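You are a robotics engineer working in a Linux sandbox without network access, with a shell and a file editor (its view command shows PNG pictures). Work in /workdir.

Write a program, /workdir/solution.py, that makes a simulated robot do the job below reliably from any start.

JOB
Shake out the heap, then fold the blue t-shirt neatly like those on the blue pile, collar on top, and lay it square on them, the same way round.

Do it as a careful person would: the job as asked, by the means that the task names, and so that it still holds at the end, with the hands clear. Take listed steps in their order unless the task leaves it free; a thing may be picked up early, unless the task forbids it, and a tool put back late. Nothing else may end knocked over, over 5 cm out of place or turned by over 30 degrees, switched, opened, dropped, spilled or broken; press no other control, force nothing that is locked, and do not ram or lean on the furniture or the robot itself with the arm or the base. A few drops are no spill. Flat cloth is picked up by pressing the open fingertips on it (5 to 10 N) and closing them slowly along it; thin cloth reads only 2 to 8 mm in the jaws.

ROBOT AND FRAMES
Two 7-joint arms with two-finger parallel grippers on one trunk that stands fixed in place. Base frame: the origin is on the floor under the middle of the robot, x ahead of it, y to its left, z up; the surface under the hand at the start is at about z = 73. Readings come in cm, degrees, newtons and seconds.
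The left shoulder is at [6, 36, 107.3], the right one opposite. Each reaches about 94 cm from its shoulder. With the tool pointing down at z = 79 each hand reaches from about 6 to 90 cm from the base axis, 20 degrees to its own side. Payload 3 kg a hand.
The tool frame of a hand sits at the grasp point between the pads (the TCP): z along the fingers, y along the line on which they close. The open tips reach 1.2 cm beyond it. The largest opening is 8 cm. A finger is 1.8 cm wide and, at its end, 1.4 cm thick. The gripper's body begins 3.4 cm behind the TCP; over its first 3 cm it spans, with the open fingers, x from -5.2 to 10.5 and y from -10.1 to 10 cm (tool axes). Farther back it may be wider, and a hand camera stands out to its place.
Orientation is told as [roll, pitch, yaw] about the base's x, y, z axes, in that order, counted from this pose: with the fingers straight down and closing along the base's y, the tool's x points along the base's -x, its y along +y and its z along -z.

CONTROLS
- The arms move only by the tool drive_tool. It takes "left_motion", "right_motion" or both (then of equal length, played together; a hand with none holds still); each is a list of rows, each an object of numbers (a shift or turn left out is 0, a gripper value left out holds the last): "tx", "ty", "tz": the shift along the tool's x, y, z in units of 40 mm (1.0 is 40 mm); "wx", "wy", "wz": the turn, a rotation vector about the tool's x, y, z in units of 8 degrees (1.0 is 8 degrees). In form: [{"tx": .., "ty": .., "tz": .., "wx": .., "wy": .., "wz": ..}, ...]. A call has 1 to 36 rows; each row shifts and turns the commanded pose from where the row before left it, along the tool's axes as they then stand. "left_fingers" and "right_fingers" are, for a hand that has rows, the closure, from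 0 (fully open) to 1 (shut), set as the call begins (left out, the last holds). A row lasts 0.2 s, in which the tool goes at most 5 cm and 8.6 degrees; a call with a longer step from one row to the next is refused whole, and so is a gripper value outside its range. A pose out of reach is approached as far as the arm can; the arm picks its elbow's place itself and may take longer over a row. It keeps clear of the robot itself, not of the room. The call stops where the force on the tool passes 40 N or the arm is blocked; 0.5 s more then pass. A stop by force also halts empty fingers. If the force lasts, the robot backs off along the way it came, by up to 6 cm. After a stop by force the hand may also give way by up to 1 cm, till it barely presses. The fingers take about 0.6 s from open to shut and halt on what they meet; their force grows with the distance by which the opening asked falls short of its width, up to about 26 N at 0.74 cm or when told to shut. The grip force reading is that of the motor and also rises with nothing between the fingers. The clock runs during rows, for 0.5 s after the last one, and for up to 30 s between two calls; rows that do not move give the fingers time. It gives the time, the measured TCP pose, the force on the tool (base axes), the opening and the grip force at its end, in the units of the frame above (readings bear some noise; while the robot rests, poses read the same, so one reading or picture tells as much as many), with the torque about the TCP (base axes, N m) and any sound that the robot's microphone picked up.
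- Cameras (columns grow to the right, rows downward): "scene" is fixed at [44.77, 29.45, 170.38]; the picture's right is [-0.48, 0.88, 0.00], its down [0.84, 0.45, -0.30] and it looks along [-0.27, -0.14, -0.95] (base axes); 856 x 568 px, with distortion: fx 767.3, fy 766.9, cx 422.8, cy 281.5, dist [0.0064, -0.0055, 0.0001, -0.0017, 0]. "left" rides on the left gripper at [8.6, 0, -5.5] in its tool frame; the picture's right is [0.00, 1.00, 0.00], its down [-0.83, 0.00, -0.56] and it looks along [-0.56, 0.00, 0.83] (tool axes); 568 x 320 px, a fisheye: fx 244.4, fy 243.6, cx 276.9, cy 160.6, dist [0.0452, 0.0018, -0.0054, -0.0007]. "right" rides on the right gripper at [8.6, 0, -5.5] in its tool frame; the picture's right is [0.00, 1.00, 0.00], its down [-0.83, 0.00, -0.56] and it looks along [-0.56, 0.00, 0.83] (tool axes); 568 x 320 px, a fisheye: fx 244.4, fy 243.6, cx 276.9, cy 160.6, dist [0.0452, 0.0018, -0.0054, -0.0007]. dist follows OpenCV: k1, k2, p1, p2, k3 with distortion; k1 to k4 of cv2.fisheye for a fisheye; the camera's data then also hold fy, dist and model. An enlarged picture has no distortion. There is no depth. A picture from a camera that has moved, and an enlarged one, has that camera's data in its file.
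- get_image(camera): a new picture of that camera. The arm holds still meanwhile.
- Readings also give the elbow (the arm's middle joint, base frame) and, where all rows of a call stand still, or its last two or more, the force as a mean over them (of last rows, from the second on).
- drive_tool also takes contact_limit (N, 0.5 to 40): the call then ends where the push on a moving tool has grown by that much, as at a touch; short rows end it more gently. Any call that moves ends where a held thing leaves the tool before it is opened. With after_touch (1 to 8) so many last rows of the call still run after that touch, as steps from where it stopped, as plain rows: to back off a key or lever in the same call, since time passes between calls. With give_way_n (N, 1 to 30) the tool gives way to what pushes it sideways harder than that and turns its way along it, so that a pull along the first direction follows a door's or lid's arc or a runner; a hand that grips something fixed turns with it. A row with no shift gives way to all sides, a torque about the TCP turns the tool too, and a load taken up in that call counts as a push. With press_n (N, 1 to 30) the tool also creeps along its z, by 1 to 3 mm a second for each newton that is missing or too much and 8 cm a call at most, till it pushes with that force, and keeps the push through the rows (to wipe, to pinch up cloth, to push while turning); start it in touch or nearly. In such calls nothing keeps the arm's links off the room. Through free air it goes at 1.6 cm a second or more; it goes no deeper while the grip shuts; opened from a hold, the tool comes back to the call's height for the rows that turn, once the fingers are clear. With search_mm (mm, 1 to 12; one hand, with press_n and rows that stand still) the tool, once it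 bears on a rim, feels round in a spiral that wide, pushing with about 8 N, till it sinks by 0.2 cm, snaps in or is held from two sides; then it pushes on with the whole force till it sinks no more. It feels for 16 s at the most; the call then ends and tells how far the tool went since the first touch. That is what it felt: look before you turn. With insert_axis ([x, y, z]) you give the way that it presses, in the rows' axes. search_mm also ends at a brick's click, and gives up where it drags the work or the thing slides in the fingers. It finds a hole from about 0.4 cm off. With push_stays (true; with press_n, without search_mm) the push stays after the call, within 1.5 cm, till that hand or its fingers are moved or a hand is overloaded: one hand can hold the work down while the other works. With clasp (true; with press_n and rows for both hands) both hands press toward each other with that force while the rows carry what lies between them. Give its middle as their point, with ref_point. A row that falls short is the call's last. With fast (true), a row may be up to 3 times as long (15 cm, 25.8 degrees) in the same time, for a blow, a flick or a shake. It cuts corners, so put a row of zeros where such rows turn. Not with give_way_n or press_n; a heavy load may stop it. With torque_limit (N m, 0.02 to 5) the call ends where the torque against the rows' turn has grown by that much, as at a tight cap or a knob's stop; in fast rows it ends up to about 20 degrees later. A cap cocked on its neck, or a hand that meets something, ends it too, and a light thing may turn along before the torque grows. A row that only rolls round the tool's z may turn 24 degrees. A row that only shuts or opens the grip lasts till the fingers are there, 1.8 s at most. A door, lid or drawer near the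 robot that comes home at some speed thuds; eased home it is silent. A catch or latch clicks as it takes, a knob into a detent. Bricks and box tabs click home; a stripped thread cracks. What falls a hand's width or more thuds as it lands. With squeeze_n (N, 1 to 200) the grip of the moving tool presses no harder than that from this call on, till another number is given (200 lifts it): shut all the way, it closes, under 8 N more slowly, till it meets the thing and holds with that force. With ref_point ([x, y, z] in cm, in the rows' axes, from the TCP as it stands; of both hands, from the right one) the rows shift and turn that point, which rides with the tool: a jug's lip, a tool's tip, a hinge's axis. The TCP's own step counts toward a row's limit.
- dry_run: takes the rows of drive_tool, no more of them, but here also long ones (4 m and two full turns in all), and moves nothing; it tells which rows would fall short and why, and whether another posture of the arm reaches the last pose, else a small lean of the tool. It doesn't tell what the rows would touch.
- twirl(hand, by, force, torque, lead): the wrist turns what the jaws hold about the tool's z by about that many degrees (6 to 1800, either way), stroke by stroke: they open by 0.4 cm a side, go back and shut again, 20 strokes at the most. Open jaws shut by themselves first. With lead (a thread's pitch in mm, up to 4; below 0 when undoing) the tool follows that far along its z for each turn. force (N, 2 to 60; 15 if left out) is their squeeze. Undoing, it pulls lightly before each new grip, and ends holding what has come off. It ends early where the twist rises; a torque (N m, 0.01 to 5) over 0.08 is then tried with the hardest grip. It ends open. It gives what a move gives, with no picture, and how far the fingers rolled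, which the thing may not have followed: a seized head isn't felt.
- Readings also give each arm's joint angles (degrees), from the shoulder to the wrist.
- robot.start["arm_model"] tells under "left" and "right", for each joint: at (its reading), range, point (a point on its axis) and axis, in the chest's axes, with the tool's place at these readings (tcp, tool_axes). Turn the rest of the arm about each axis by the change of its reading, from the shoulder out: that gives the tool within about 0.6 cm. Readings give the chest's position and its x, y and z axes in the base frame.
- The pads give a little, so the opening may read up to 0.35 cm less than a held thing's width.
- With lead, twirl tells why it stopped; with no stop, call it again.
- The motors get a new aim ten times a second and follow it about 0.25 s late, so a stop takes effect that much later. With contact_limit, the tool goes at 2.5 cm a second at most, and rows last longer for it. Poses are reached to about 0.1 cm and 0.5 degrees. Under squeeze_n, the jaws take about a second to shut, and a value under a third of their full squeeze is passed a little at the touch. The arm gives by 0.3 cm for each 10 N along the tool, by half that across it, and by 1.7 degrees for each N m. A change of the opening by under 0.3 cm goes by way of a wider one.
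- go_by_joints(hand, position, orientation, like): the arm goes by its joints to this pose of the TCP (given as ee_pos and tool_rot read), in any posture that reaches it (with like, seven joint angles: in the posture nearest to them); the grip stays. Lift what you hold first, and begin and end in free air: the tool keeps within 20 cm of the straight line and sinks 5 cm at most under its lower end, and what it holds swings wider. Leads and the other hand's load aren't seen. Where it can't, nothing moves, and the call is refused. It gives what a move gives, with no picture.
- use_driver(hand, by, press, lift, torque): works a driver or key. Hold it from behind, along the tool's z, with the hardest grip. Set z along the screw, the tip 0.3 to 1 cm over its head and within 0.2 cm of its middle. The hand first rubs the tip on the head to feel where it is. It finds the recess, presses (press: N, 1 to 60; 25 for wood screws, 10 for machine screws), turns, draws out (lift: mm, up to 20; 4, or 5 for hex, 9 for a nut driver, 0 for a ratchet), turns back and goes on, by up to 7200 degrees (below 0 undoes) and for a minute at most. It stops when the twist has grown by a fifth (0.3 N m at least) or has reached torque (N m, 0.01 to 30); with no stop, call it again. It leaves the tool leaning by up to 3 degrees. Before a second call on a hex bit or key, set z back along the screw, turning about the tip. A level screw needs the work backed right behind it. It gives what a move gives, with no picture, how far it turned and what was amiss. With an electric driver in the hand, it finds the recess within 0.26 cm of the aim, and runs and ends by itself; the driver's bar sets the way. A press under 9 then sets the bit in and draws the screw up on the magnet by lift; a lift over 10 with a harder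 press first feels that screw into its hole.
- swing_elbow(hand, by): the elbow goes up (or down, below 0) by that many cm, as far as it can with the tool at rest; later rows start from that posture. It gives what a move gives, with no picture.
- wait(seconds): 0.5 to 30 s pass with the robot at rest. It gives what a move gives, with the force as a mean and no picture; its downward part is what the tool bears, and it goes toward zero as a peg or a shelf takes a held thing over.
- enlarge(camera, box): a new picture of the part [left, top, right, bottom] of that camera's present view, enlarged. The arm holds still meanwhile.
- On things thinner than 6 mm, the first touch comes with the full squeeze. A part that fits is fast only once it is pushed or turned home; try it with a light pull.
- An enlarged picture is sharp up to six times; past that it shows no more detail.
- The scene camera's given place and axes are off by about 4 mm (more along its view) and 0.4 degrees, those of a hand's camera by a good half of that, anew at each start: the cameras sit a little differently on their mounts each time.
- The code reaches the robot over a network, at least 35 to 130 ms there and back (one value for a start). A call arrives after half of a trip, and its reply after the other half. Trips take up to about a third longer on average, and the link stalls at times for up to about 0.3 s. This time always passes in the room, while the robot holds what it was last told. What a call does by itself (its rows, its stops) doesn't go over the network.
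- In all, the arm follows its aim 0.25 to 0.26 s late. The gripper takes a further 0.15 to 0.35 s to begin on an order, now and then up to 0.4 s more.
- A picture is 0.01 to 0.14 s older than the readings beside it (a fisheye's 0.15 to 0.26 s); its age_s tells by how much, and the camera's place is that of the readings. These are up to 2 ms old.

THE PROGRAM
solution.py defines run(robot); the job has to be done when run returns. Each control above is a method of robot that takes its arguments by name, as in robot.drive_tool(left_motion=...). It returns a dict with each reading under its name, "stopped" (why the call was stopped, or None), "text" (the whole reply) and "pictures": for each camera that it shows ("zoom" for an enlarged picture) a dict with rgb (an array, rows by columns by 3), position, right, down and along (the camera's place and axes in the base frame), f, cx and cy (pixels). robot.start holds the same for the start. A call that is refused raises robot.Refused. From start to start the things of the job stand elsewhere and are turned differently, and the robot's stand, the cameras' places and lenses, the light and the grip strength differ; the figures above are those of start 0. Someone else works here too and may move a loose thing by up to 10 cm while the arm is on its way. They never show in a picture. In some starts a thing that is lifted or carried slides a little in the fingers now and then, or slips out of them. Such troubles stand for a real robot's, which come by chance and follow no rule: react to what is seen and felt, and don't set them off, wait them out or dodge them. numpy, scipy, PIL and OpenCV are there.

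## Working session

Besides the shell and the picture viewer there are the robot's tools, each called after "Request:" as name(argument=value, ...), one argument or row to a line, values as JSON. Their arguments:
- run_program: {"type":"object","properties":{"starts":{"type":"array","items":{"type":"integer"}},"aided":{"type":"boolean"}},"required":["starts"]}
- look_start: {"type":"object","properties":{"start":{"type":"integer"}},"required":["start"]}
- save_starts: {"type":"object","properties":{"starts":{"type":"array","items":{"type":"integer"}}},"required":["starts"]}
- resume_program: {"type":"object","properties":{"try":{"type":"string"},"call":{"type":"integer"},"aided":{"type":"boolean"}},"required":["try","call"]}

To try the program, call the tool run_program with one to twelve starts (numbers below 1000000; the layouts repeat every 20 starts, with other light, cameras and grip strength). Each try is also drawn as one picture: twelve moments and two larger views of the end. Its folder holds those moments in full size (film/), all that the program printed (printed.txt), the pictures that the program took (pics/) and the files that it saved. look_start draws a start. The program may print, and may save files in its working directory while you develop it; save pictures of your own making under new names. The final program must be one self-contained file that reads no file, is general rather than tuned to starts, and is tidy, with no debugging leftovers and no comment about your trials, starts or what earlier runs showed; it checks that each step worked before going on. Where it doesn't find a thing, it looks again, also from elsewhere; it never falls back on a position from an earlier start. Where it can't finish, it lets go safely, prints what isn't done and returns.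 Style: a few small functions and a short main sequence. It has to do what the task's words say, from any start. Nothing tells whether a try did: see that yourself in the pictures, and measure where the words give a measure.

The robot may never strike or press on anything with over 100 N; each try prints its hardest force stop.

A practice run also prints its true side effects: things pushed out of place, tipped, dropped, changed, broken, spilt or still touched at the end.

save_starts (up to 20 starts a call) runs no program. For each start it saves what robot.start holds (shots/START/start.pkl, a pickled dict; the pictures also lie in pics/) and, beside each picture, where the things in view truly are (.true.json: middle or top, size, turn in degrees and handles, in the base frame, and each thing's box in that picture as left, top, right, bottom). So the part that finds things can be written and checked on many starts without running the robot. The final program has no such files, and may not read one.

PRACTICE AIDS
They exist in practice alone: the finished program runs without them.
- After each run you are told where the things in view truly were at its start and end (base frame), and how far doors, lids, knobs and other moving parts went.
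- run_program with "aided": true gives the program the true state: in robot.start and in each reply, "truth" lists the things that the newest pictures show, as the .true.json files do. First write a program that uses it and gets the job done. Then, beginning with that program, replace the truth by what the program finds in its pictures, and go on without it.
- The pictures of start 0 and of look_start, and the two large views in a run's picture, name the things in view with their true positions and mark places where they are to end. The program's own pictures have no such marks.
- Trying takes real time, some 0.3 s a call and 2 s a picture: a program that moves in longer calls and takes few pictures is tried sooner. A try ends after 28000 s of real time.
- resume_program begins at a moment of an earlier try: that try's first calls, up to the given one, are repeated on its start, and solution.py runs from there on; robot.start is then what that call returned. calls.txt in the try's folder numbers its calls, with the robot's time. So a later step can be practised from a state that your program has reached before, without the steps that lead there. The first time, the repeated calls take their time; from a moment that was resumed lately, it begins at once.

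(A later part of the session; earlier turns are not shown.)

View /workdir/dev/t.png

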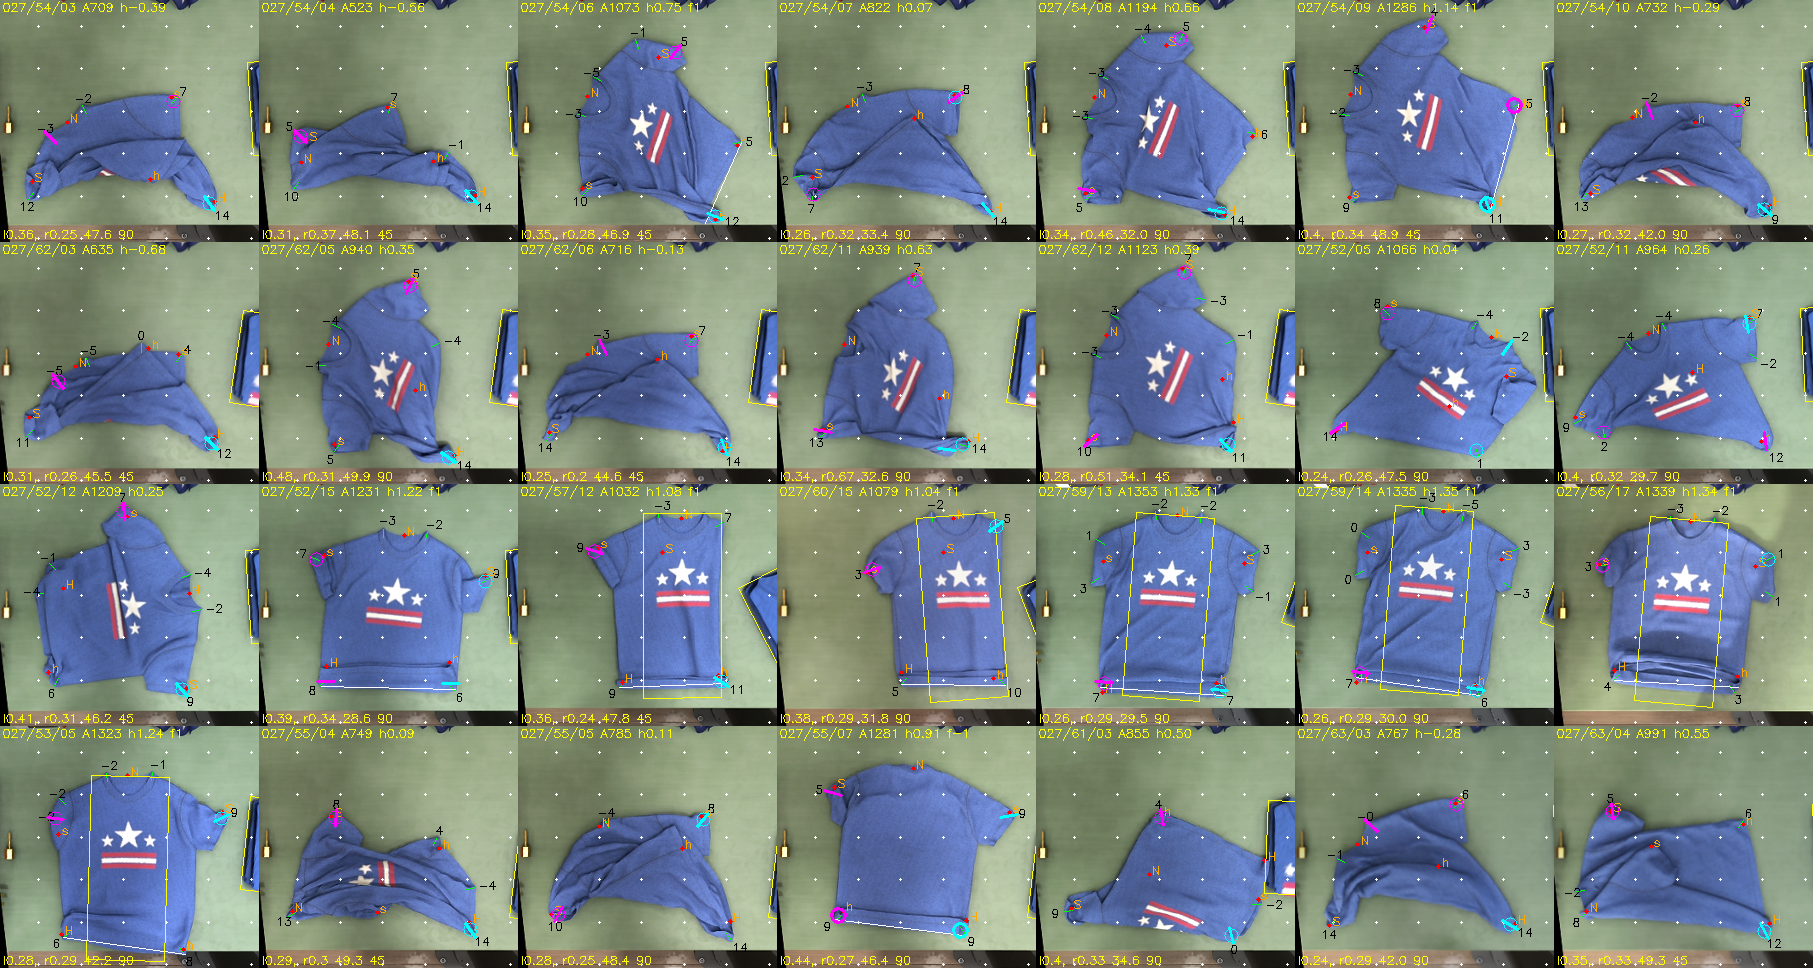

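```bash
cd /workdir; ls; ls dev; cat dev/main.py
```

```text
dev
pics
runs
shots
solution.py
start0
cal.py
dbg.py
drymap.py
e1.py
e10.py
e11.py
e12.py
e13.py
e14.py
e15.py
e16.py
e17.py
e18.py
e19.py
e2.py
e3.py
e4.py
e5.py
e6.py
e7.py
e8.py
e9.py
ed.py
fake.py
lib0.py
lib1.py
m0.py
main.py
main_v1.py
map.py
orth.py
ov.py
ov0.png
ov1.png
ov2.png
ov3.png
ov4.png
see.py
sheet.py
smoke.py
sum.py
t.png
t2.png
"""Shakes out the heaped t-shirt, folds it and lays it on the pile.

The shirt is shaken and spread until it lies face up with its hem toward the robot. Each side is then
tucked under, and the strip is lifted at its middle and laid on the pile, collar half on top.
Every step is chosen from a fresh look. Lengths are in cm and angles in degrees, in the base frame.
"""
from collections import namedtuple
from itertools import permutations, product

import cv2
import numpy as np
from scipy import ndimage
from scipy.optimize import brentq
from scipy.spatial.transform import Rotation

HANDS = ("left", "right")
SHOULDER = {"left": np.array([6.0, 36.0, 107.3]), "right": np.array([6.0, -36.0, 107.3])}
YAW_MIDDLE = {"left": -45.0, "right": 45.0}     # of the wrist's range, from the arm's own bearing
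TOOL_DOWN = np.diag([-1.0, 1.0, -1.0])
TABLE, PILE_TOP = 73.0, 77.2
TOUCH = 74.5                                    # height of the grasp point with the tips on flat cloth
HANG = 121.0                                    # height at which the whole shirt hangs free
LEFT_LIMIT = 61.0                               # beyond it a lowered hand comes too near the case
LINE = 84.0                                     # bearing from the right hand to the left one while laying

# The shirt: hem width, length, and the big star's distance from the hem.
HEM, LENGTH, STAR = 30.2, 43.4, 29.4
# A folded shirt: width, length, and the big star's distance from the fold.
FOLDED_WIDTH, FOLDED_LENGTH, FOLDED_STAR = 18.4, 22.0, 7.2

CELL = 0.2
GRID = np.stack(np.meshgrid(np.arange(16, 80, CELL), np.arange(-24, 72, CELL), indexing="ij"), -1)

Corner = namedtuple("Corner", "tip inward score")
Grip = namedtuple("Grip", "centre inward")
Hem = namedtuple("Hem", "fit frame span")


class Setback(Exception):
    """A step did not work: the shirt is put down and looked at again."""


# ---------------------------------------------------------------- geometry

def heading(degrees):
    return np.array([np.cos(np.radians(degrees)), np.sin(np.radians(degrees))])


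def bearing(vector):
    return float(np.degrees(np.arctan2(vector[1], vector[0])))


def wrap(angle, middle=0.0, period=360.0):
    return (angle - middle + period / 2) % period - period / 2 + middle


def length(vector):
    return np.linalg.norm(vector, axis=-1)


class Frame:
    """Table coordinates: v runs along the given bearing and u to the left of it."""

    def __init__(self, origin, angle):
        self.origin, self.angle = np.asarray(origin, float), angle
        self.ahead, self.left = heading(angle), heading(angle + 90)

    def point(self, v, u=0.0):
        return self.origin + np.multiply.outer(v, self.ahead) + np.multiply.outer(u, self.left)

    def local(self, points):
        return (points - self.origin) @ self.ahead, (points - self.origin) @ self.left

    def patch(self, v_range, u_range):
        return self.point(*np.meshgrid(np.arange(*v_range, 0.5), np.arange(*u_range, 0.5))).reshape(-1, 2)


def spot(xy, z, yaw, lean=(0.0, 0.0)):
    """A waypoint of one hand; lean is the way, in degrees, in which its fingers point off the vertical."""
    return np.array([*xy, z, *lean, yaw], float)


def tilt(lean):
    return Rotation.from_rotvec([lean[1], -lean[0], 0], degrees=True).as_matrix()


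def tool_pose(hand, point):
    """Position and axes at a waypoint, leaned outward as far as the arm's length demands."""
    position = point[:3]
    axes = tilt(point[3:5]) @ Rotation.from_euler("z", point[5], degrees=True).as_matrix() @ TOOL_DOWN
    out = heading(bearing(position - SHOULDER[hand]))

    def excess(degrees):
        fingers = tilt(degrees * out) @ axes[:, 2]
        arm = position - 20.7 * fingers - SHOULDER[hand]
        along = arm @ fingers
        return np.hypot(along, length(arm - along * fingers) - 8.8) - 70.6

    if excess(0) <= 0:
        return position, axes
    if excess(60) > 0:
        raise Setback("a waypoint is out of reach")
    return position, tilt(brentq(excess, 0, 60) * out) @ axes


class Hold:
    """Two hands a span apart. The line is the bearing from the right hand to the left one."""

    def __init__(self, span, turns, splay=(0.0, 0.0)):
        self.span, self.turns, self.splay = span, turns, splay

    def at(self, middle, z, line, lean=(0.0, 0.0), wider=0.0):
        along = heading(line)
        return {hand: spot(middle + side * along * (self.span + wider) / 2, z, line + turn, lean - side * splay * along)
                for hand, side, turn, splay in zip(HANDS, (1, -1), self.turns, self.splay)}


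# ---------------------------------------------------------------- arms

class Arms:
    """Moves the hands along ways (lists of {hand: waypoint}) and keeps the latest readings."""

    def __init__(self, robot):
        self.robot, self.state = robot, robot.start
        self.at, self.aim = {}, {}
        for hand in HANDS:
            self.read(hand)

    def read(self, hand):
        """Takes a hand's waypoint and aim from its measured pose."""
        position = np.array(self.state[hand + "_ee_pos"])
        turn = Rotation.from_euler("xyz", self.state[hand + "_tool_rot"], degrees=True).as_matrix()
        lean = np.degrees(np.arccos(min(turn[2, 2], 1))) * heading(bearing(-turn[:, 2]))
        yaw = wrap(bearing((tilt(-lean) @ turn)[:, 0]), bearing(position - SHOULDER[hand]) + YAW_MIDDLE[hand])
        self.at[hand], self.aim[hand] = np.r_[position, lean, yaw], (position, turn @ TOOL_DOWN)

    def width(self, hand):
        return self.state[hand + "_width"]

    def span(self):
        return length(self.at["left"][:3] - self.at["right"][:3])

    def holds(self, hand):
        return 0.1 < self.width(hand) < 1.7

    def motions(self, poses):
        motions = {}
        for hand in poses:
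            rows = motions[hand + "_motion"] = []
            for (position, axes), (target, turned) in zip([self.aim[hand]] + poses[hand], poses[hand]):
                shift = axes.T @ (target - position) / 4
                turn = Rotation.from_matrix(axes.T @ turned).as_rotvec(degrees=True) / 8
                rows.append(dict(zip(("tx", "ty", "tz", "wx", "wy", "wz"), map(float, np.r_[shift, turn]))))
        return motions

    def cut(self, way, step, turn):
        """Cuts a way into poses that are at most one step and one turn apart."""
        here = self.at
        poses = {h: [self.aim[h]] for h in HANDS if any(h in point for point in way)}
        for point in way:
            goal = {**here, **point}
            least = max(max(length(goal[h][:3] - here[h][:3]) / step, abs(goal[h][5] - here[h][5]) / turn) for h in poses)
            for count in range(int(least) + 1, int(least) + 30):
                leg = {h: [tool_pose(h, here[h] + (goal[h] - here[h]) * (k + 1) / count) for k in range(count)]
                       for h in poses}
                if all(length(b[0] - a[0]) <= step and np.trace(a[1].T @ b[1]) >= 1 + 2 * np.cos(np.radians(turn))
                       for h in poses for a, b in zip(poses[h][-1:] + leg[h], leg[h])):
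                    break
            else:
                raise Setback("a waypoint is out of reach")
            poses, here = {h: poses[h] + leg[h] for h in poses}, goal
        return {h: poses[h][1:] for h in poses}, here

    def can(self, *way):
        try:
            return "fall short" not in self.robot.dry_run(**self.motions(self.cut(way, 16, 40)[0]))["text"]
        except (Setback, self.robot.Refused):
            return False

    def drive(self, poses, gap=None, **options):
        """Plays poses as rows and tells whether they ran to their end."""
        if gap is not None:
            options.update({h + "_fingers": 1 - gap / 8 for h in poses})
        self.state = self.robot.drive_tool(**self.motions(poses), **options)
        whole = not self.state["stopped"] and "out of reach" not in self.state["text"]
        for hand in poses:
            if whole:
                self.aim[hand] = poses[hand][-1]
            else:
                self.read(hand)
        return whole

    def move(self, *way, step=4.8, **options):
        poses, end = self.cut(way, step, 8.4)
        for first in range(0, max(map(len, poses.values())), 36):
            if not self.drive({h: poses[h][first:first + 36] for h in poses}, **options):
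                return False
        self.at = end
        return True

    def go(self, *way, **options):
        if not self.move(*way, **options):
            raise Setback("a move was cut short")

    def carry(self, *way, **options):
        self.go(*way, **options)
        if not all(self.holds(hand) for hand in way[-1]):
            raise Setback("the shirt slipped out")

    def stay(self, hands, rows=1, **options):
        return self.drive({h: [self.aim[h]] * rows for h in hands}, **options)

    def shifted(self, hands, up, by=(0.0, 0.0)):
        return {h: self.at[h] + np.r_[by, up, 0, 0, 0] for h in hands}

    def swing_to(self, hand, point, posture):
        """Goes to a waypoint by the joints, which also restores the elbow's place."""
        position, axes = tool_pose(hand, point)
        angles = Rotation.from_matrix(axes @ TOOL_DOWN).as_euler("xyz", degrees=True)
        self.state = self.robot.go_by_joints(hand=hand, position=position.tolist(), orientation=angles.tolist(), like=posture)
        self.read(hand)


def pinch(arms, points, deeper=None, least=0.17, gap=4.0, force=3.5):
    """Presses the open fingertips on the cloth at the waypoints and closes them along it.

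    A hand that catches less than the least thickness tries again, harder and deeper in the cloth."""
    hands = list(points)
    arms.go(above(points, 10), above(points, 0.3), gap=gap)
    for retry in range(3):
        if retry:
            points = {h: points[h] + np.r_[deeper[h] if deeper else (0, 0), 0, 0, 0, 0]
                      for h in points if arms.width(h) < least}
            if not points:
                break
            arms.stay(points, gap=gap)
            arms.go(arms.shifted(points, 3), above(points, 3), above(points, 0.3))
        for rows, options in ((3, {}), (1, {"gap": 0})):
            if not arms.stay(points, rows, press_n=force + 1.5 * retry, **options):
                raise Setback("a pinch was stopped")
            for hand in points:
                arms.at[hand][:3] = arms.state[hand + "_ee_pos"]
                arms.aim[hand] = arms.at[hand][:3].copy(), arms.aim[hand][1]
    if not all(arms.holds(hand) for hand in hands):
        raise Setback("a pinch missed")


def above(points, height):
    return {hand: point + [0, 0, height, 0, 0, 0] for hand, point in points.items()}


def release(arms, hands, away=(0.0, 0.0)):
    """Opens the fingers and draws them off sideways, which lays the pinched ridge flat."""
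    arms.stay(hands, gap=2.2)
    if any(away):
        arms.move(arms.shifted(hands, 0, away), step=3)
    arms.move(arms.shifted(hands, 15))


def shake(arms, hands, depth):
    low = {h: (arms.aim[h][0] - [0, 0, depth], arms.aim[h][1]) for h in hands}
    arms.drive({h: ([low[h]] * 2 + [arms.aim[h]] * 2) * 2 for h in hands}, fast=True)


def put_down(arms):
    """Lowers whatever the hands still hold to the free part of the table, and clears them."""
    holding = [hand for hand in HANDS if arms.holds(hand)]
    try:
        if holding:
            middle = np.mean([arms.at[hand][:2] for hand in holding], axis=0)
            down = TOUCH + 4 - min(arms.at[hand][2] for hand in holding)
            if down < -5:
                arms.move(arms.shifted(holding, 0, np.clip(middle, (40, 30), (50, 42)) - middle))
                arms.move(arms.shifted(holding, down))
    except Setback:
        pass
    arms.stay(HANDS, gap=4)
    for hand in HANDS:
        if arms.at[hand][2] < 88:
            try:
                arms.move(arms.shifted([hand], 90 - arms.at[hand][2]))
            except Setback:
                pass


# ---------------------------------------------------------------- seeing

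class View:
    """A picture from above, laid out on the table: the shirt, its print and the pile."""

    def __init__(self, picture, pile):
        self.eye = np.asarray(picture["position"])
        rays = np.dstack([GRID, np.full(GRID.shape[:2], TABLE + 0.3)]) - self.eye
        rays = rays @ np.array([picture["right"], picture["down"], picture["along"]]).T
        pixels = (picture["f"] * rays[..., :2] / rays[..., 2:] + [picture["cx"], picture["cy"]]).astype(np.float32)
        self.colours = cv2.remap(picture["rgb"], pixels[..., 0], pixels[..., 1], cv2.INTER_LINEAR)
        logs = np.log(cv2.GaussianBlur(self.colours, (0, 0), 0.6) + 6.0)
        logs -= np.median(logs[logs[..., 1] > np.maximum(logs[..., 0], logs[..., 2] + 0.05)], axis=0)
        r, g, b = np.moveaxis(logs, -1, 0)
        free = (GRID[..., 0] < 73.2) & (GRID[..., 1] < 69.5)
        blue = (b - g > 0.35) & (b - r > 0.4) & free
        red = (r - g > 0.45) & (b - g > 0.25) & free
        pale = ndimage.binary_dilation(blue | red, iterations=10) & (GRID[..., 0] > 22.8) & (GRID[..., 1] > -19) & free
        pale &= (r > np.median(r[blue]) + 0.6) & (b - g > 0.05) & ~red & ~blue if blue.any() else False
        white = ndimage.binary_opening(pale & (b - g > 0.12), iterations=2)
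        self.cloth = ndimage.binary_fill_holes(ndimage.binary_closing(blue | red | white, iterations=2))
        self.red = red
        self.prints = self.find_prints(pale & self.cloth)
        self.pile = self.find_pile(pile)
        self.hidden = self.pile_outline() if self.pile else np.zeros_like(free)
        self.shirt = largest(ndimage.binary_opening(self.cloth & ~self.hidden, iterations=2))
        self.points = GRID[self.shirt]
        self.area = len(self.points) * CELL ** 2
        self.front = next((p for p in self.prints if self.share(self.shirt, p.origin) == 1), None)
        self.clear = ndimage.binary_erosion(free & ~self.hidden, iterations=3, border_value=1)

    @staticmethod
    def share(layer, points):
        """The mean of a layer over some points of the table."""
        cells = np.clip(np.round((np.reshape(points, (-1, 2)) - GRID[0, 0]) / CELL), 0, np.array(layer.shape) - 1)
        return layer[tuple(cells.astype(int).T)].mean()

    def raised(self, points, z):
        """Where points seen on the table truly are if they lie at height z."""
        return self.eye[:2] + (points - self.eye[:2]) * (self.eye[2] - z) / (self.eye[2] - TABLE - 0.3)

    @staticmethod
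    def find_prints(white):
        """Frames at the big star of each print that lies flat, pointing to the collar."""
        labels, count = ndimage.label(white)
        stars, stripes = [], []
< truncated lines 382-437 >
...   beyond = self.share(self.shirt, frame.patch((-4.5, -1.5), (-side, side)))
                beside = max(self.share(self.shirt, frame.patch((0, 15), u)) for u in ((side, side + 3), (-side - 3, -side)))
                misfit = 4 * (1 - inside) + 2 * beyond + 1.5 * beside + abs(span - HEM + 0.7) / 16
                if self.front:
                    misfit += 0.35 if abs(wrap(frame.angle - self.front.angle)) > 35 else -0.35
                hems.append(Hem(1 - misfit, frame, span))
        return max(hems, key=lambda hem: hem.fit, default=Hem(0, None, 0))

    def face(self, hem):
        """1 if the shirt lies face up, -1 if face down, 0 if the place of its print is covered."""
        if self.share(self.red, hem.frame.patch((16, 29), (-8, 8))) > 0.03:
            return 1
        return -1 if self.share(self.shirt, hem.frame.patch((34, 37), (-6, 6))) > 0.7 else 0

    def edges(self, frame, v):
        """The right and left edge of the shirt where it crosses v."""
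        along, across = frame.local(self.points)
        row = across[abs(along - v) < 0.6]
        return (row.min(), row.max()) if len(row) else (0.0, 0.0)

    def ends(self, frame, u):
        """The near and far end of the shirt along u."""
        return self.edges(Frame(frame.origin, frame.angle - 90), -u)


def largest(mask):
    labels, count = ndimage.label(mask)
    return labels == 1 + np.argmax(np.bincount(labels.ravel(), minlength=2)[1:])


def look(arms, pile, over=32.0):
    """Parks the right hand and looks down on the table with the left one."""
    parks = [("right", spot((52, -18), 100, 75), [30, -4, -9, 134, 0, 50, -53]),
             ("left", spot((53.4, over), 124.5, 0, (-24.3, 0)), [0, 3, 0, 87, 0, 115, 0])]
    for park in parks + parks:
        try:
            if length(arms.at[park[0]] - park[1]) > 3:
                arms.swing_to(*park)
        except arms.robot.Refused:
            pass
    arms.stay(HANDS, gap=8)
    return View(arms.robot.enlarge(camera="left", box=[110, 40, 410, 235])["pictures"]["zoom"], pile)


def pile_edge(pile):
    """How far the pile reaches toward the free part of the table."""
    return pile.point(np.array([0, FOLDED_LENGTH]), FOLDED_WIDTH / 2)[:, 1].max() + 1


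# ---------------------------------------------------------------- shaking out

def within_reach(hand, xy):
    distance = length(xy - SHOULDER[hand][:2])
    return xy[0] > 24.5 and xy[1] < LEFT_LIMIT and 25.5 < distance < 83


def corner_grip(corner):
    return Grip(corner.tip + 1.3 * heading(corner.inward), corner.inward)


def hem_grip(hem, side):
    """The grip on the hem's right (-1) or left (1) end."""
    v, u = {0: (0.7, 1.9), 45: (1.0, 1.0), 90: (1.3, 1.0)}[HEM_ANGLE]
    return Grip(hem.frame.point(v, side * (hem.span / 2 - u)), hem.frame.angle - side * HEM_ANGLE)


def yaws_for(hand, grip, turns=(0.0,)):
    """The yaws that close along a grip and leave the wrist room for the turns to come, the roomiest first."""
    middle = bearing(grip.centre - SHOULDER[hand][:2]) + YAW_MIDDLE[hand]
    strain = {yaw: max(abs(yaw + turn - middle) for turn in (0, *turns))
              for yaw in wrap(grip.inward + 90, middle, 180) + np.array([-180, 0, 180])}
    return [yaw for yaw in sorted(strain, key=strain.get) if strain[yaw] < 160]


def shake_out(arms, grips, pile, z=TOUCH):
    """Lifts the shirt at the first grip within reach, shakes it and draws it out along the table."""
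    start, end = np.array([34.0, max(22, pile_edge(pile) + 7)]), np.array([61.0, 57.0])
    yaw = bearing(end - start) - 90
    lift = {"left": spot((46, 32), HANG + 6, yaw)}
    lay = [{"left": spot(xy, height, yaw)} for xy, height in ((start, HANG + 2), (start, HANG - 2), (end, TOUCH + 1.5))]
    for grip in grips:
        points = {"left": spot(grip.centre, z, yaws_for("left", grip)[0])}
        if within_reach("left", grip.centre) and arms.can(above(points, 10), points, above(points, 20), lift, *lay):
            pinch(arms, points, {"left": 1.3 * heading(grip.inward)})
            arms.carry(above(points, 20), lift)
            shake(arms, ["left"], 10)
            arms.carry(*lay, step=4)
            return release(arms, ["left"])
    raise Setback("no part of the shirt is within reach")


def single_grips(view):
    """Grips for one hand: the corners, the most pointed first, and last the shirt's middle."""
    corners = sorted(view.corners(), key=lambda corner: np.random.normal(-corner.score, 0.1))
    return [*map(corner_grip, corners), Grip(view.points.mean(0), 0)]


def paired_grips(view, last):
    """Grips for both hands, the most promising first, each with whether the shirt would land face down.

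    The hem is best. Next come two pointed corners far apart, but not those that were held last."""
    def held_last(*points):
        return all(any(length(point - xy) < 9 for xy in last) for point in points)

    hem, plans = view.hem(), []
    found = hem.fit > 0.68
    for side in (-1, 1) if found else ():
        grips = {"left": hem_grip(hem, side), "right": hem_grip(hem, -side)}
        face_down = view.face(hem) == -side
        rolled = not view.front or length(view.front.origin - hem.frame.origin) < STAR - 3
        if face_down or not (rolled and held_last(*(grip.centre for grip in grips.values()))):
            plans.append((10 - face_down, grips, face_down))
    for right, left in permutations(view.corners(), 2):
        span, scores = length(left.tip - right.tip), sorted((right.score, left.score))
        score = np.random.normal(2 * scores[0] + scores[1] / 2 + min(span, 44) / 10, 0.15)
        score -= 3 * held_last(right.tip, left.tip)
        score -= 3 * (found and any(hem.frame.local(corner.tip)[0] < 8 for corner in (right, left)))
        if span > 24:
            plans.append((score, {"left": corner_grip(left), "right": corner_grip(right)}, False))
    return [(grips, face_down) for _, grips, face_down in sorted(plans, key=lambda plan: -plan[0])
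            if all(within_reach(hand, grips[hand].centre) for hand in HANDS)
            and -20 < wrap(bearing(grips["left"].centre - grips["right"].centre), 90) < 195]


def lifting(hold, middle, line):
    """The way up to the hanging place; the hands turn while low, where the arms pass each other."""
    return [hold.at(middle, TOUCH + 3, line), hold.at((middle + (46, 34)) / 2, 88, np.clip(line, 50, 130)),
            hold.at((52, 38), HANG, LINE)]


def laying(hold, pile):
    """The way that draws a hanging shirt out toward the robot, the hands closing in where room is short."""
    right, left = max(19, pile_edge(pile) + 4), LEFT_LIMIT - 2.5
    frame = Frame((29, (right + left) / 2), LINE - 90)
    short = min(0, left - right - hold.span)
    steps = ((45, HANG - 2, 0), (45, HANG - 5.5, 0), (37, HANG - 11.5, 0), (18, TOUCH + 16, 0), (7, TOUCH + 5, 1), (0, TOUCH + 0.9, 1))
    return [hold.at(frame.point(v), z, LINE, wider=low * short) for v, z, low in steps]


def turning(hold, pile):
    """The way that sets a hanging hem down beside the pile, the right hand at its far end."""
    y = max(20, pile_edge(pile) + 4)
    steps = (((51, 38), 114, 115), ((50, y + 14), 96, 145), ((50, y + 12), TOUCH + 6, 155), ((46, y), TOUCH + 0.9, 175))
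    return [hold.at(*step) for step in steps]


def lift_by(arms, grips, pile, onward):
    """Pinches two grips and hangs the shirt taut between the hands. Returns the hold, or None if out of reach."""
    between = grips["left"].centre - grips["right"].centre
    middle, line = grips["right"].centre + between / 2, wrap(bearing(between), 90)
    turns = [LINE - line] + [175 - line] * (onward is turning)
    for yaws in product(*(yaws_for(hand, grips[hand], turns) for hand in HANDS)):
        hold = Hold(length(between), np.array(yaws) - line)
        points = hold.at(middle, TOUCH, line)
        if arms.can(above(points, 10), points, *lifting(hold, middle, line), *onward(hold, pile)):
            pinch(arms, points, {hand: 1.3 * heading(grips[hand].inward) for hand in HANDS})
            hold.span = arms.span()
            arms.carry(*lifting(hold, middle, line))
            if arms.move(hold.at((52, 38), HANG, LINE, wider=56 - hold.span), step=1, contact_limit=2.5):
                raise Setback("the shirt did not come taut")
            hold.span = arms.span() - 0.9
            arms.carry(hold.at((52, 38), HANG, LINE))
            return hold
    return None


def turn_round(arms, hold, pile):
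    """Sets the held hem down, pointing away from the robot, and takes it again with the hands exchanged."""
    arms.carry(*turning(hold, pile))
    ends = [arms.at[hand][:2] for hand in HANDS]
    release(arms, HANDS, (0, -2))
    outline = look(arms, pile).outline()
    near, far = (outline[np.argmax(outline @ heading(175 + way) - 99 * (length(outline - end) > 7))]
                 for end, way in zip(ends, (45, 135)))
    hem = Hem(1, Frame((near + far) / 2, bearing(near - far) - 90), length(near - far))
    hold = abs(hem.span - HEM) < 6 and lift_by(arms, {"left": hem_grip(hem, -1), "right": hem_grip(hem, 1)}, pile, laying)
    if not hold:
        raise Setback("the hem could not be taken again")
    return hold


def spread(arms, view, last):
    """Holds the shirt by two corners, shakes it and lays it out. Returns where the hands let go."""
    for grips, face_down in paired_grips(view, last)[:8] if view.area > 420 else []:
        hold = lift_by(arms, grips, view.pile, turning if face_down else laying)
        if hold:
            if face_down:
                hold = turn_round(arms, hold, view.pile)
            shake(arms, HANDS, 7)
            way = laying(hold, view.pile)
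            arms.carry(way[0])
            arms.carry(*way[1:], step=3.8)
            last = [arms.at[hand][:2] for hand in HANDS]
            release(arms, HANDS, 2 * heading(LINE + 90))
            return last
    shake_out(arms, single_grips(view), view.pile)
    return []


# ---------------------------------------------------------------- folding

def lying_ready(view, tucked):
    """The shirt's frame at the middle of its hem if it lies face up and flat, collar away; else None.

    Its sides have to lie spread, or, once tucking has begun, spread or tucked."""
    if view.front is None or abs(view.front.angle) > 25 or (not tucked and view.area < 1270):
        return None
    frame = Frame(view.front.point(-STAR), view.front.angle)
    right, left = view.edges(frame, 7)
    middle = (left + right) / 2 if abs(left + right) < 3 else right + FOLDED_WIDTH / 2 if left > -right else 0
    if abs(middle) < 2:
        angle = bearing(view.front.origin - frame.point(7, middle))
        frame = Frame(view.front.origin - STAR * heading(angle), angle)
    near, far = np.transpose([view.ends(frame, u) for u in (-6, 6)])
    sides = np.abs([view.edges(frame, v) for v in (7, 13, 20)]).T
    straight = all(abs(side - HEM / 2 - 0.5).max() < 2 or (tucked and abs(side - FOLDED_WIDTH / 2 - 1).max() < 2.7)
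                   for side in sides)
    return frame if straight and abs(near - 1).max() < 3 and abs(far - LENGTH).max() < 2.7 else None


def overhang(view, frame, side):
    """How far the shirt sticks out beyond the folded width on one side (-1 right, 1 left)."""
    return np.percentile(side * frame.local(view.points)[1], 99.5) - FOLDED_WIDTH / 2


def tuck(arms, view, frame, side):
    """Lifts one fold line and sets it down moving outward, so that the side and its sleeve go under."""
    u = side * (FOLDED_WIDTH / 2 - 0.2)
    near, far = view.ends(frame, u)
    middle = frame.point((near + far) / 2, u)
    goal = Frame(middle, frame.angle)
    if side < 0:
        goal = Frame((48, min(middle[1], max(19, pile_edge(view.pile) + 5))), -2)
    outward = side * goal.left
    for lean, turns in product((20, 10, 0), ((0, 180), (-180, 180))):
        hold = Hold(far - near - 3.6, turns)
        points = hold.at(middle, TOUCH, frame.angle)
        way = [hold.at(middle - outward, TOUCH + 3, frame.angle)]
        way += [hold.at(goal.origin - s * outward, TOUCH + h, goal.angle, -t * lean * outward, wider=0.8)
                for s, h, t in ((14, 14, 1), (11.5, 12, 1), (5, 6, 1), (-0.5, 1.2, 0))]
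        if arms.can(above(points, 10), points, *way):
            pinch(arms, points)
            arms.carry(*way[:2], step=3.5)
            arms.carry(*way[2:], step=3)
            return release(arms, HANDS, 3 * outward)
    raise Setback("a fold line is out of reach")


def stack(arms, view, frame):
    """Lifts the strip at its middle and lays both halves on the pile, the collar half on top."""
    pile, v = view.pile, STAR - FOLDED_STAR - 0.3
    right, left = view.edges(frame, v)
    middle, line = frame.point(v, (left + right) / 2), frame.angle + 90
    for splay in ((0, 0), (8, 0), (12, 5)):
        hold = Hold(left - right - 2 * INSET, (-180, 0), splay)
        points = hold.at(middle, TOUCH + 0.3, line)
        way = [hold.at(middle, 100, line)]
        way += [hold.at(pile.point(v), PILE_TOP + h, pile.angle + 90, lean * pile.ahead)
                for v, h, lean in ((23, 22, 0), (18, 16, 0), (9, 8.3, 15), (GAP * 0.45, 2.2, 28))]
        if arms.can(above(points, 10), points, *way):
            pinch(arms, points, least=0.5, gap=GAP, force=PRESS)
            arms.carry(*way[:2])
            arms.carry(*way[2:], step=3)
            return release(arms, HANDS, -4 * pile.ahead)
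    raise Setback("the strip or the pile is out of reach")


def lies_square(view, pile):
    """Whether the print on top sits as the pile's did and no cloth sticks out."""
    v, u = pile.local(view.raised(GRID[largest(view.cloth)], PILE_TOP + 0.5))
    excess = max(np.percentile(abs(v - FOLDED_LENGTH / 2), 99.5) - FOLDED_LENGTH / 2,
                 np.percentile(abs(u), 99.5) - FOLDED_WIDTH / 2)
    top = view.pile
    return top is not pile and length(top.origin - pile.origin) < 2.5 and abs(top.angle - pile.angle) < 8 and excess < 2.2


INSET, GAP, PRESS, HEM_ANGLE = 1.0, 6.0, 7.0, 45


def run(robot):
    arms = Arms(robot)
    view, last, tucks = look(arms, None), [], 0
    for _ in range(STEPS):
        pile = view.pile
        try:
            frame = lying_ready(view, tucks > 0) if tucks < 5 else None
            sides = [side for side in (-1, 1) if frame and overhang(view, frame, side) > 1.5]
            if view.area < 150:
                shake_out(arms, [Grip(pile.point(FOLDED_LENGTH - 5, 6), pile.angle + 180)], pile, PILE_TOP + 3)
                last = []
            elif not frame:
                tucks = 0
                last = spread(arms, view, last)
            elif sides:
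                tucks += 1
                tuck(arms, view, frame, sides[0])
            else:
                stack(arms, view, frame)
                if lies_square(look(arms, pile, pile.point(FOLDED_LENGTH / 2)[1]), pile):
                    return
        except Setback as setback:
            print("setback:", setback)
            last = []
            put_down(arms)
        view = look(arms, pile)


STEPS = 10
```

```bash
cd /workdir; cat dev/dbg.py; cat dev/sum.py; cat dev/see.py; cat dev/smoke.py; cat dev/ed.py; nproc; free -g
```

```text
# ---- development hooks
import time, pickle, re, sys
def say(*a):
    with open('log.txt', 'a') as f: print(*a, file=f)
class Spy:
    def __init__(s, r): s.r = r; s.start = r.start; s.Refused = r.Refused; s.t0 = time.time(); s.n = 0; s.k = 0; s.last = r.start
    def __getattr__(s, name):
        def call(**kw):
            f = sys._getframe(1); names = []
            while f and len(names) < 9:
                if f.f_code.co_name not in ('drive', 'move', 'go', 'stay', 'carry', 'can', 'swing_to', '<genexpr>', 'call', 'run', '<module>', '<lambda>', 'logged') and f.f_code.co_filename == sys._getframe(0).f_code.co_filename: names.append(f.f_code.co_name)
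                f = f.f_back
            who = '<'.join(names[:2]); s.k += 1
            try: l = getattr(s.r, name)(**kw)
            except s.Refused as e:
                say(f'#{s.k} [{who}] REFUSED {name} {e}'); raise
            if name == 'dry_run':
                if 'every row' not in l['text']: say(f'#{s.k} [{who}] dry/{len(kw.get("left_motion") or kw.get("right_motion"))}', l['text'][:150].replace('\n', ' '))
            elif name in ('get_image', 'enlarge'):
                s.n += 1; c = kw['camera']
                pickle.dump((l['pictures']['zoom' if name == 'enlarge' else c], l.get('truth'), {k: v for k, v in s.last.items() if k != 'pictures'}), open(f'p{s.n:02d}_{c}.pkl', 'wb'))
                t = [t for t in l.get('truth') or [] if t['name'] == 'blue t-shirt']
                say(f'#{s.k} [{who}] PIC {s.n} {s.last["clock"]}s', *([t[0]['lies_open'], t[0]['top_z']] if t else []))
            else:
                s.last = l
                hs = [h for h in HANDS if h+'_motion' in kw or kw.get('hand') == h]
                notes = [x[:200] for x in l['text'].split('\n') if not re.match(r'(clock|left_|right_|chest|left joints|right joints|stops so|hardest)', x)]
                if who[:4] != 'look' or notes: say(f"#{s.k} [{who}] {time.time()-s.t0:.0f}r {l['clock']}s", *[f"|{h[0]} {np.round(l[h+'_ee_pos'],1).tolist()} {np.round(l[h+'_tool_rot']).astype(int).tolist()} F{l[h+'_ft_force']} w{l[h+'_width']}".replace(', ', ',') for h in hs], *notes)
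            return l
        return call
def log_calls(name):
    fn = globals()[name]
    def logged(*a, **k):
        extra = ''
        if name == 'pinch': extra = {h[0]: np.round(p[[0, 1, 5]], 1).tolist() for h, p in a[1].items()}
        if name == 'tuck': extra = a[3]
        if name == 'stack':
            global INSET, GAP, PRESS
            INSET, GAP, PRESS = [(1.0, 6.0, 7.0), (0.6, 4.5, 5.0), (1.4, 7.5, 5.0)][np.random.default_rng().integers(3)]; extra = (INSET, GAP, PRESS)
        if name == 'spread':
            global HEM_ANGLE
            HEM_ANGLE = [0, 45, 90][np.random.default_rng().integers(3)]; extra = HEM_ANGLE
        say('>>', name, extra)
        try: r = fn(*a, **k)
        except Setback as e: say('<< SETBACK in', name, e); raise
        if name == 'pinch': say('<< pinched', {h[0]: a[0].width(h) for h in a[1]})
        if name == 'lies_square': say('<< square', r); r = True
        if name == 'lift_by' and r: say('<< span', round(r.span, 1))
        return r
    globals()[name] = logged
for _n in ('pinch', 'shake_out', 'spread', 'lift_by', 'turn_round', 'tuck', 'stack', 'put_down', 'lies_square'): log_calls(_n)
_run = run
def run(robot):
    _run(Spy(robot))
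import sys,re,glob
for d in sorted(glob.glob(f'runs/{sys.argv[1]}_start*'),key=lambda d:int(d.split('start')[1])):
    out=[]
    for l in open(d+'/log.txt'):
        if m:=re.search(r'PIC (\d+) \S+ ?(\S*)',l): out.append(f'{m[1]}:{m[2][1:]}')
        elif m:=re.match(r'>> (shake_out|turn_round|tuck|stack)',l): out.append({'shake_out':'one','turn_round':'TURN','tuck':'T','stack':'STACK'}[m[1]])
        elif m:=re.match(r'<< span (\d+)',l): out.append('s'+m[1])
        elif m:=re.match(r'<< square (\w+)',l): out.append('='+m[1])
        elif l.startswith('>> put_down'): out.append('!!')
    print(d.split('start')[1],' '.join(out))
# see.py cols scale files : draws what View finds
import sys,pickle,re,os; sys.path.insert(0,'dev')
from main import *
import main
def load(f):
    c,t,l=pickle.load(open(f,'rb'))
    if 'dist' in c:
        K=np.array([[c['f'],0,c['cx']],[0,c['fy'],c['cy']],[0,0,1]]); P=np.array([[330,0,500],[0,330,500],[0,0,1.]])
        m=cv2.fisheye.initUndistortRectifyMap(K,np.array(c['dist'],float),np.eye(3),P,(1000,1000),cv2.CV_32FC1)
        c=dict(c,rgb=cv2.remap(c['rgb'],*m,cv2.INTER_LINEAR),f=330,cx=500,cy=500)
    return c,t
def true_pile(t):
    p=[x for x in t or [] if x['name'].startswith('folded')]
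    if not p: return None
    p=max(p,key=lambda x:x['centre'][2]); return Frame(np.array(p['centre'][:2])-11.2*heading(p['yaw']+90),p['yaw']+90)
def view_of(f):
    c,t=load(f); first=os.path.dirname(f)+'/p01_left.pkl'
    known=true_pile(t) or (View(load(first)[0],None).pile if os.path.exists(first) else None)
    return View(c,known),t
def draw(f,k,y0=4):
    v,t=view_of(f)
    im=v.colours.astype(float); im=np.clip(im*130/np.median(im[...,1]),0,255).astype(np.uint8)
    im=cv2.resize(im[::-1,::-1],None,fx=k,fy=k,interpolation=cv2.INTER_CUBIC); im=np.ascontiguousarray(im)
    def px(p): return int((GRID[0,-1,1]+.1-p[1])/CELL*k),int((GRID[-1,0,0]+.1-p[0])/CELL*k)
    for x in range(20,80,10):
        for y in range(-20,71,10): cv2.circle(im,px((x,y)),1,(255,255,255),-1)
    if v.area>0:
        for c in v.corners(): cv2.line(im,px(c.tip),px(c.tip+2*heading(c.inward)),(0,255,0),1); cv2.putText(im,f'{c.score*10:.0f}',px(c.tip-2*heading(c.inward)+[-1,1]),0,0.38,(0,0,0),1)
    for th in t or []:
        if th['name']=='blue t-shirt':
            for n,p in zip('HhSsN',th['own_corners']+[th['neck']]): cv2.circle(im,px(p),2,(255,0,0),-1); cv2.putText(im,n,px(np.array(p[:2])+[0,-.6]),0,0.4,(255,170,0),1)
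    hem=v.hem() if v.area>0 else Hem(0,None,0); best=hem.fit; face=''
    if best>0.68: cv2.line(im,px(hem.frame.point(0,-hem.span/2)),px(hem.frame.point(0,hem.span/2)),(255,255,255),1); face=f' f{v.face(hem)}'
    fr=lying_ready(v,True) if v.area>0 else None
    if fr: cv2.polylines(im,[np.array([px(fr.point(a,b)) for a,b in((0,-9.2),(0,9.2),(LENGTH,9.2),(LENGTH,-9.2))])],True,(255,255,0),1)
    if v.pile: cv2.polylines(im,[np.array([px(v.pile.point(a,b)) for a,b in((0,-9.2),(0,9.2),(22,9.2),(22,-9.2))])],True,(255,255,0),1)
    n=int(re.search(r'/p(\d+)_',f)[1]); lg=os.path.dirname(f)+'/log.txt'; txt=''
    if os.path.exists(lg):
        m=re.search(rf'PIC {n} .*?\n(.*?)(PIC|\Z)',open(lg).read(),re.S); s=m[1] if m else ''
        for g in re.findall(r'>> pinch (\{.*\})',s):
            for h,p in eval(g).items():
                d=heading(p[2]+90)*2; cv2.line(im,px(p[:2]-d),px(p[:2]+d),(255,0,255) if h=='l' else (0,255,255),2)
        txt=' '.join(re.findall(r"<< pinched \{(.*)\}",s)+re.findall(r'<< span (.*)',s)+re.findall(r'>> spread (.*)',s)+re.findall(r'>> (turn_round|tuck.*|stack.*)',s)+re.findall(r'SETBACK in \w+ (.*)',s)[:1]).replace("'",'').replace(': ','')
    if os.environ.get('PLAN') and v.area>420:
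        last=[]
        if n>1:
            prev=re.search(rf'PIC {n-1} .*?\n(.*?)(PIC|\Z)',open(lg).read(),re.S)[1]; rl=re.findall(r'release<spread.*?\|l \[([-\d.]+),([-\d.]+).*?\|r \[([-\d.]+),([-\d.]+)',prev)
            if rl: last=list(np.array(rl[0],float).reshape(2,2))
        for g,fd in paired_grips(v,last)[:1]:
            for h in g: cv2.circle(im,px(g[h].centre),7,(255,0,255) if h=='left' else (0,255,255),2 if fd else 1)
    im=im[px((76,0))[1]:px((19,0))[1],px((0,69))[0]:px((0,y0))[0]].copy()
    cv2.putText(im,re.sub(r'runs/(\d+)_start(\d+)/p(\d+).*',r'\1/\2/\3',f)+f' A{v.area:.0f} h{best:.2f}'+face,(2,11),0,0.4,(255,255,0),1)
    cv2.putText(im,txt,(2,im.shape[0]-4),0,0.4,(255,255,0),1)
    return im
if __name__=='__main__':
    if os.path.exists('dev/t.png'): os.remove('dev/t.png')
    cols=int(sys.argv[1]); ims=[draw(f,float(sys.argv[2]),float(os.environ.get('Y0',8))) for f in sys.argv[3:]]
    while len(ims)%cols: ims.append(np.zeros_like(ims[0]))
    cv2.imwrite('dev/t.png',np.vstack([np.hstack(ims[i:i+cols]) for i in range(0,len(ims),cols)])[:,:,::-1])
import sys,os,pickle,glob; sys.path.insert(0,'/workdir/dev'); sys.path.insert(0,'/workdir')
import numpy as np
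from fake import Fake
import see
import solution as S
os.makedirs('/tmp/smoke',exist_ok=True)
def pin(f):
    c,t=see.load('/workdir/'+f); o='/tmp/smoke/in_'+f.replace('/','_'); pickle.dump((c,t,{}),open(o,'wb')); return o
pics=[pin(f) for f in sys.argv[1:]]
os.chdir('/tmp/smoke')
if os.path.exists('log.txt'): os.remove('log.txt')
S.STEPS=len(pics)-2
S.run(Fake(pics,'/workdir/shots/12/start.pkl'))
print(open('log.txt').read())
class Ed:
    def __init__(s,f): s.f=f; s.s=open(f).read()
    def rep(s,a,b):
        assert s.s.count(a)==1,(a,s.s.count(a)); s.s=s.s.replace(a,b)
    def between(s,a,b,new):
        i=s.s.index(a); j=s.s.index(b,i) if b else len(s.s); s.s=s.s[:i]+new+s.s[j:]
    def save(s): open(s.f,'w').write(s.s)
2
               total        used        free      shared  buff/cache   available
Mem:               3           0           3           0           0           3
Swap:              0           0           0
```

```bash
cd /workdir; sed -n 318,385p dev/main.py; cat dev/main.py dev/dbg.py | diff - solution.py && echo same
```

```text
    def share(layer, points):
        """The mean of a layer over some points of the table."""
        cells = np.clip(np.round((np.reshape(points, (-1, 2)) - GRID[0, 0]) / CELL), 0, np.array(layer.shape) - 1)
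        return layer[tuple(cells.astype(int).T)].mean()

    def raised(self, points, z):
        """Where points seen on the table truly are if they lie at height z."""
        return self.eye[:2] + (points - self.eye[:2]) * (self.eye[2] - z) / (self.eye[2] - TABLE - 0.3)

    @staticmethod
    def find_prints(white):
        """Frames at the big star of each print that lies flat, pointing to the collar."""
        labels, count = ndimage.label(white)
        stars, stripes = [], []
        for blob in (GRID[labels == k] for k in np.flatnonzero(np.bincount(labels.ravel())[1:] * CELL ** 2 > 6) + 1):
            spreads, axes = np.linalg.eigh(np.cov(blob.T))
            narrow, long = np.sqrt(12 * spreads)
            if narrow > 3.5 and long < 6.5:
                stars.append(blob.mean(0))
            elif narrow < 2.4 and 10.5 < long < 15.5:
                stripes.append((blob.mean(0), axes[:, 0]))
        return [Frame(star, bearing(across * ((star - middle) @ across)))
                for star, (middle, across) in product(stars, stripes)
                if 4.6 < abs((star - middle) @ across) <= length(star - middle) < 7]

    def find_pile(self, known):
        """The pile's frame at the middle of its fold; where cloth covers it, the one last seen."""
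        folds = [Frame(self.raised(p.origin, PILE_TOP - 0.3) - FOLDED_STAR * p.ahead, p.angle) for p in self.prints]
        if known:
            folds = [f for f in folds if length(f.origin - known.origin) < 12 and abs(wrap(f.angle - known.angle)) < 40]
        return min(folds, key=lambda fold: fold.origin[1], default=known)

    def pile_outline(self):
        def box(margin):
            return self.pile.point(*np.meshgrid([-margin, FOLDED_LENGTH + margin], np.array([-1, 1]) * (FOLDED_WIDTH / 2 + margin)))
        top = self.raised(box(0.4), 2 * TABLE - PILE_TOP)
        hull = cv2.convexHull(np.round((np.r_[box(1.6), top] - GRID[0, 0]) / CELL).reshape(-1, 2)[:, ::-1].astype(np.int32))
        return cv2.fillConvexPoly(np.zeros(GRID.shape[:2], np.uint8), hull, 1) > 0

    def outline(self):
        """The shirt's outline, a point every quarter of a centimetre."""
        contour = max(cv2.findContours(self.shirt.astype(np.uint8), cv2.RETR_EXTERNAL, cv2.CHAIN_APPROX_NONE)[0], key=len)
        outline = ndimage.gaussian_filter1d(GRID[contour[:, 0, 1], contour[:, 0, 0]], 1.5, axis=0, mode="wrap")
        run = np.r_[0, np.cumsum(length(np.diff(outline, axis=0)))]
        return np.stack([np.interp(np.arange(0, run[-1], 0.25), run, c) for c in outline.T], -1)

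    def corners(self):
        """Corners of the outline; the more pointed, the likelier the tip of a sleeve or the end of the hem."""
        outline = self.outline()
        tips = outline @ [1, 1j]
        narrow, wide = (np.angle((np.roll(tips, k) - tips) / (np.roll(tips, -k) - tips), deg=True) % 360 for k in (12, 32))
        angles = 0.4 * narrow + 0.6 * wide
        corners = []
        for i in np.flatnonzero((angles == ndimage.minimum_filter1d(angles, 33, mode="wrap")) & (angles < 150)):
            inward = self.points[length(self.points - outline[i]) < 4].mean(0) - outline[i]
            if self.share(self.clear, outline[i]):
                corners.append(Corner(outline[i], bearing(inward), (130 - max(angles[i], 75)) / 40))
        return corners

    def hem(self):
        """The end of the outline that fits the hem best, with a frame that leads from its middle to the collar."""
        outline, hems = self.outline(), []
        for angle in range(0, 360, 5):
            v, u = Frame((0, 0), angle).local(outline)
            right, left = (outline[np.argmax(np.where(v < v.min() + 10, side * u - v, -np.inf))] for side in (-1, 1))
            span, frame = length(left - right), Frame((left + right) / 2, bearing(left - right) - 90)
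            if span > 20:
                side = max(span, HEM) / 2 + 1.5
same
```

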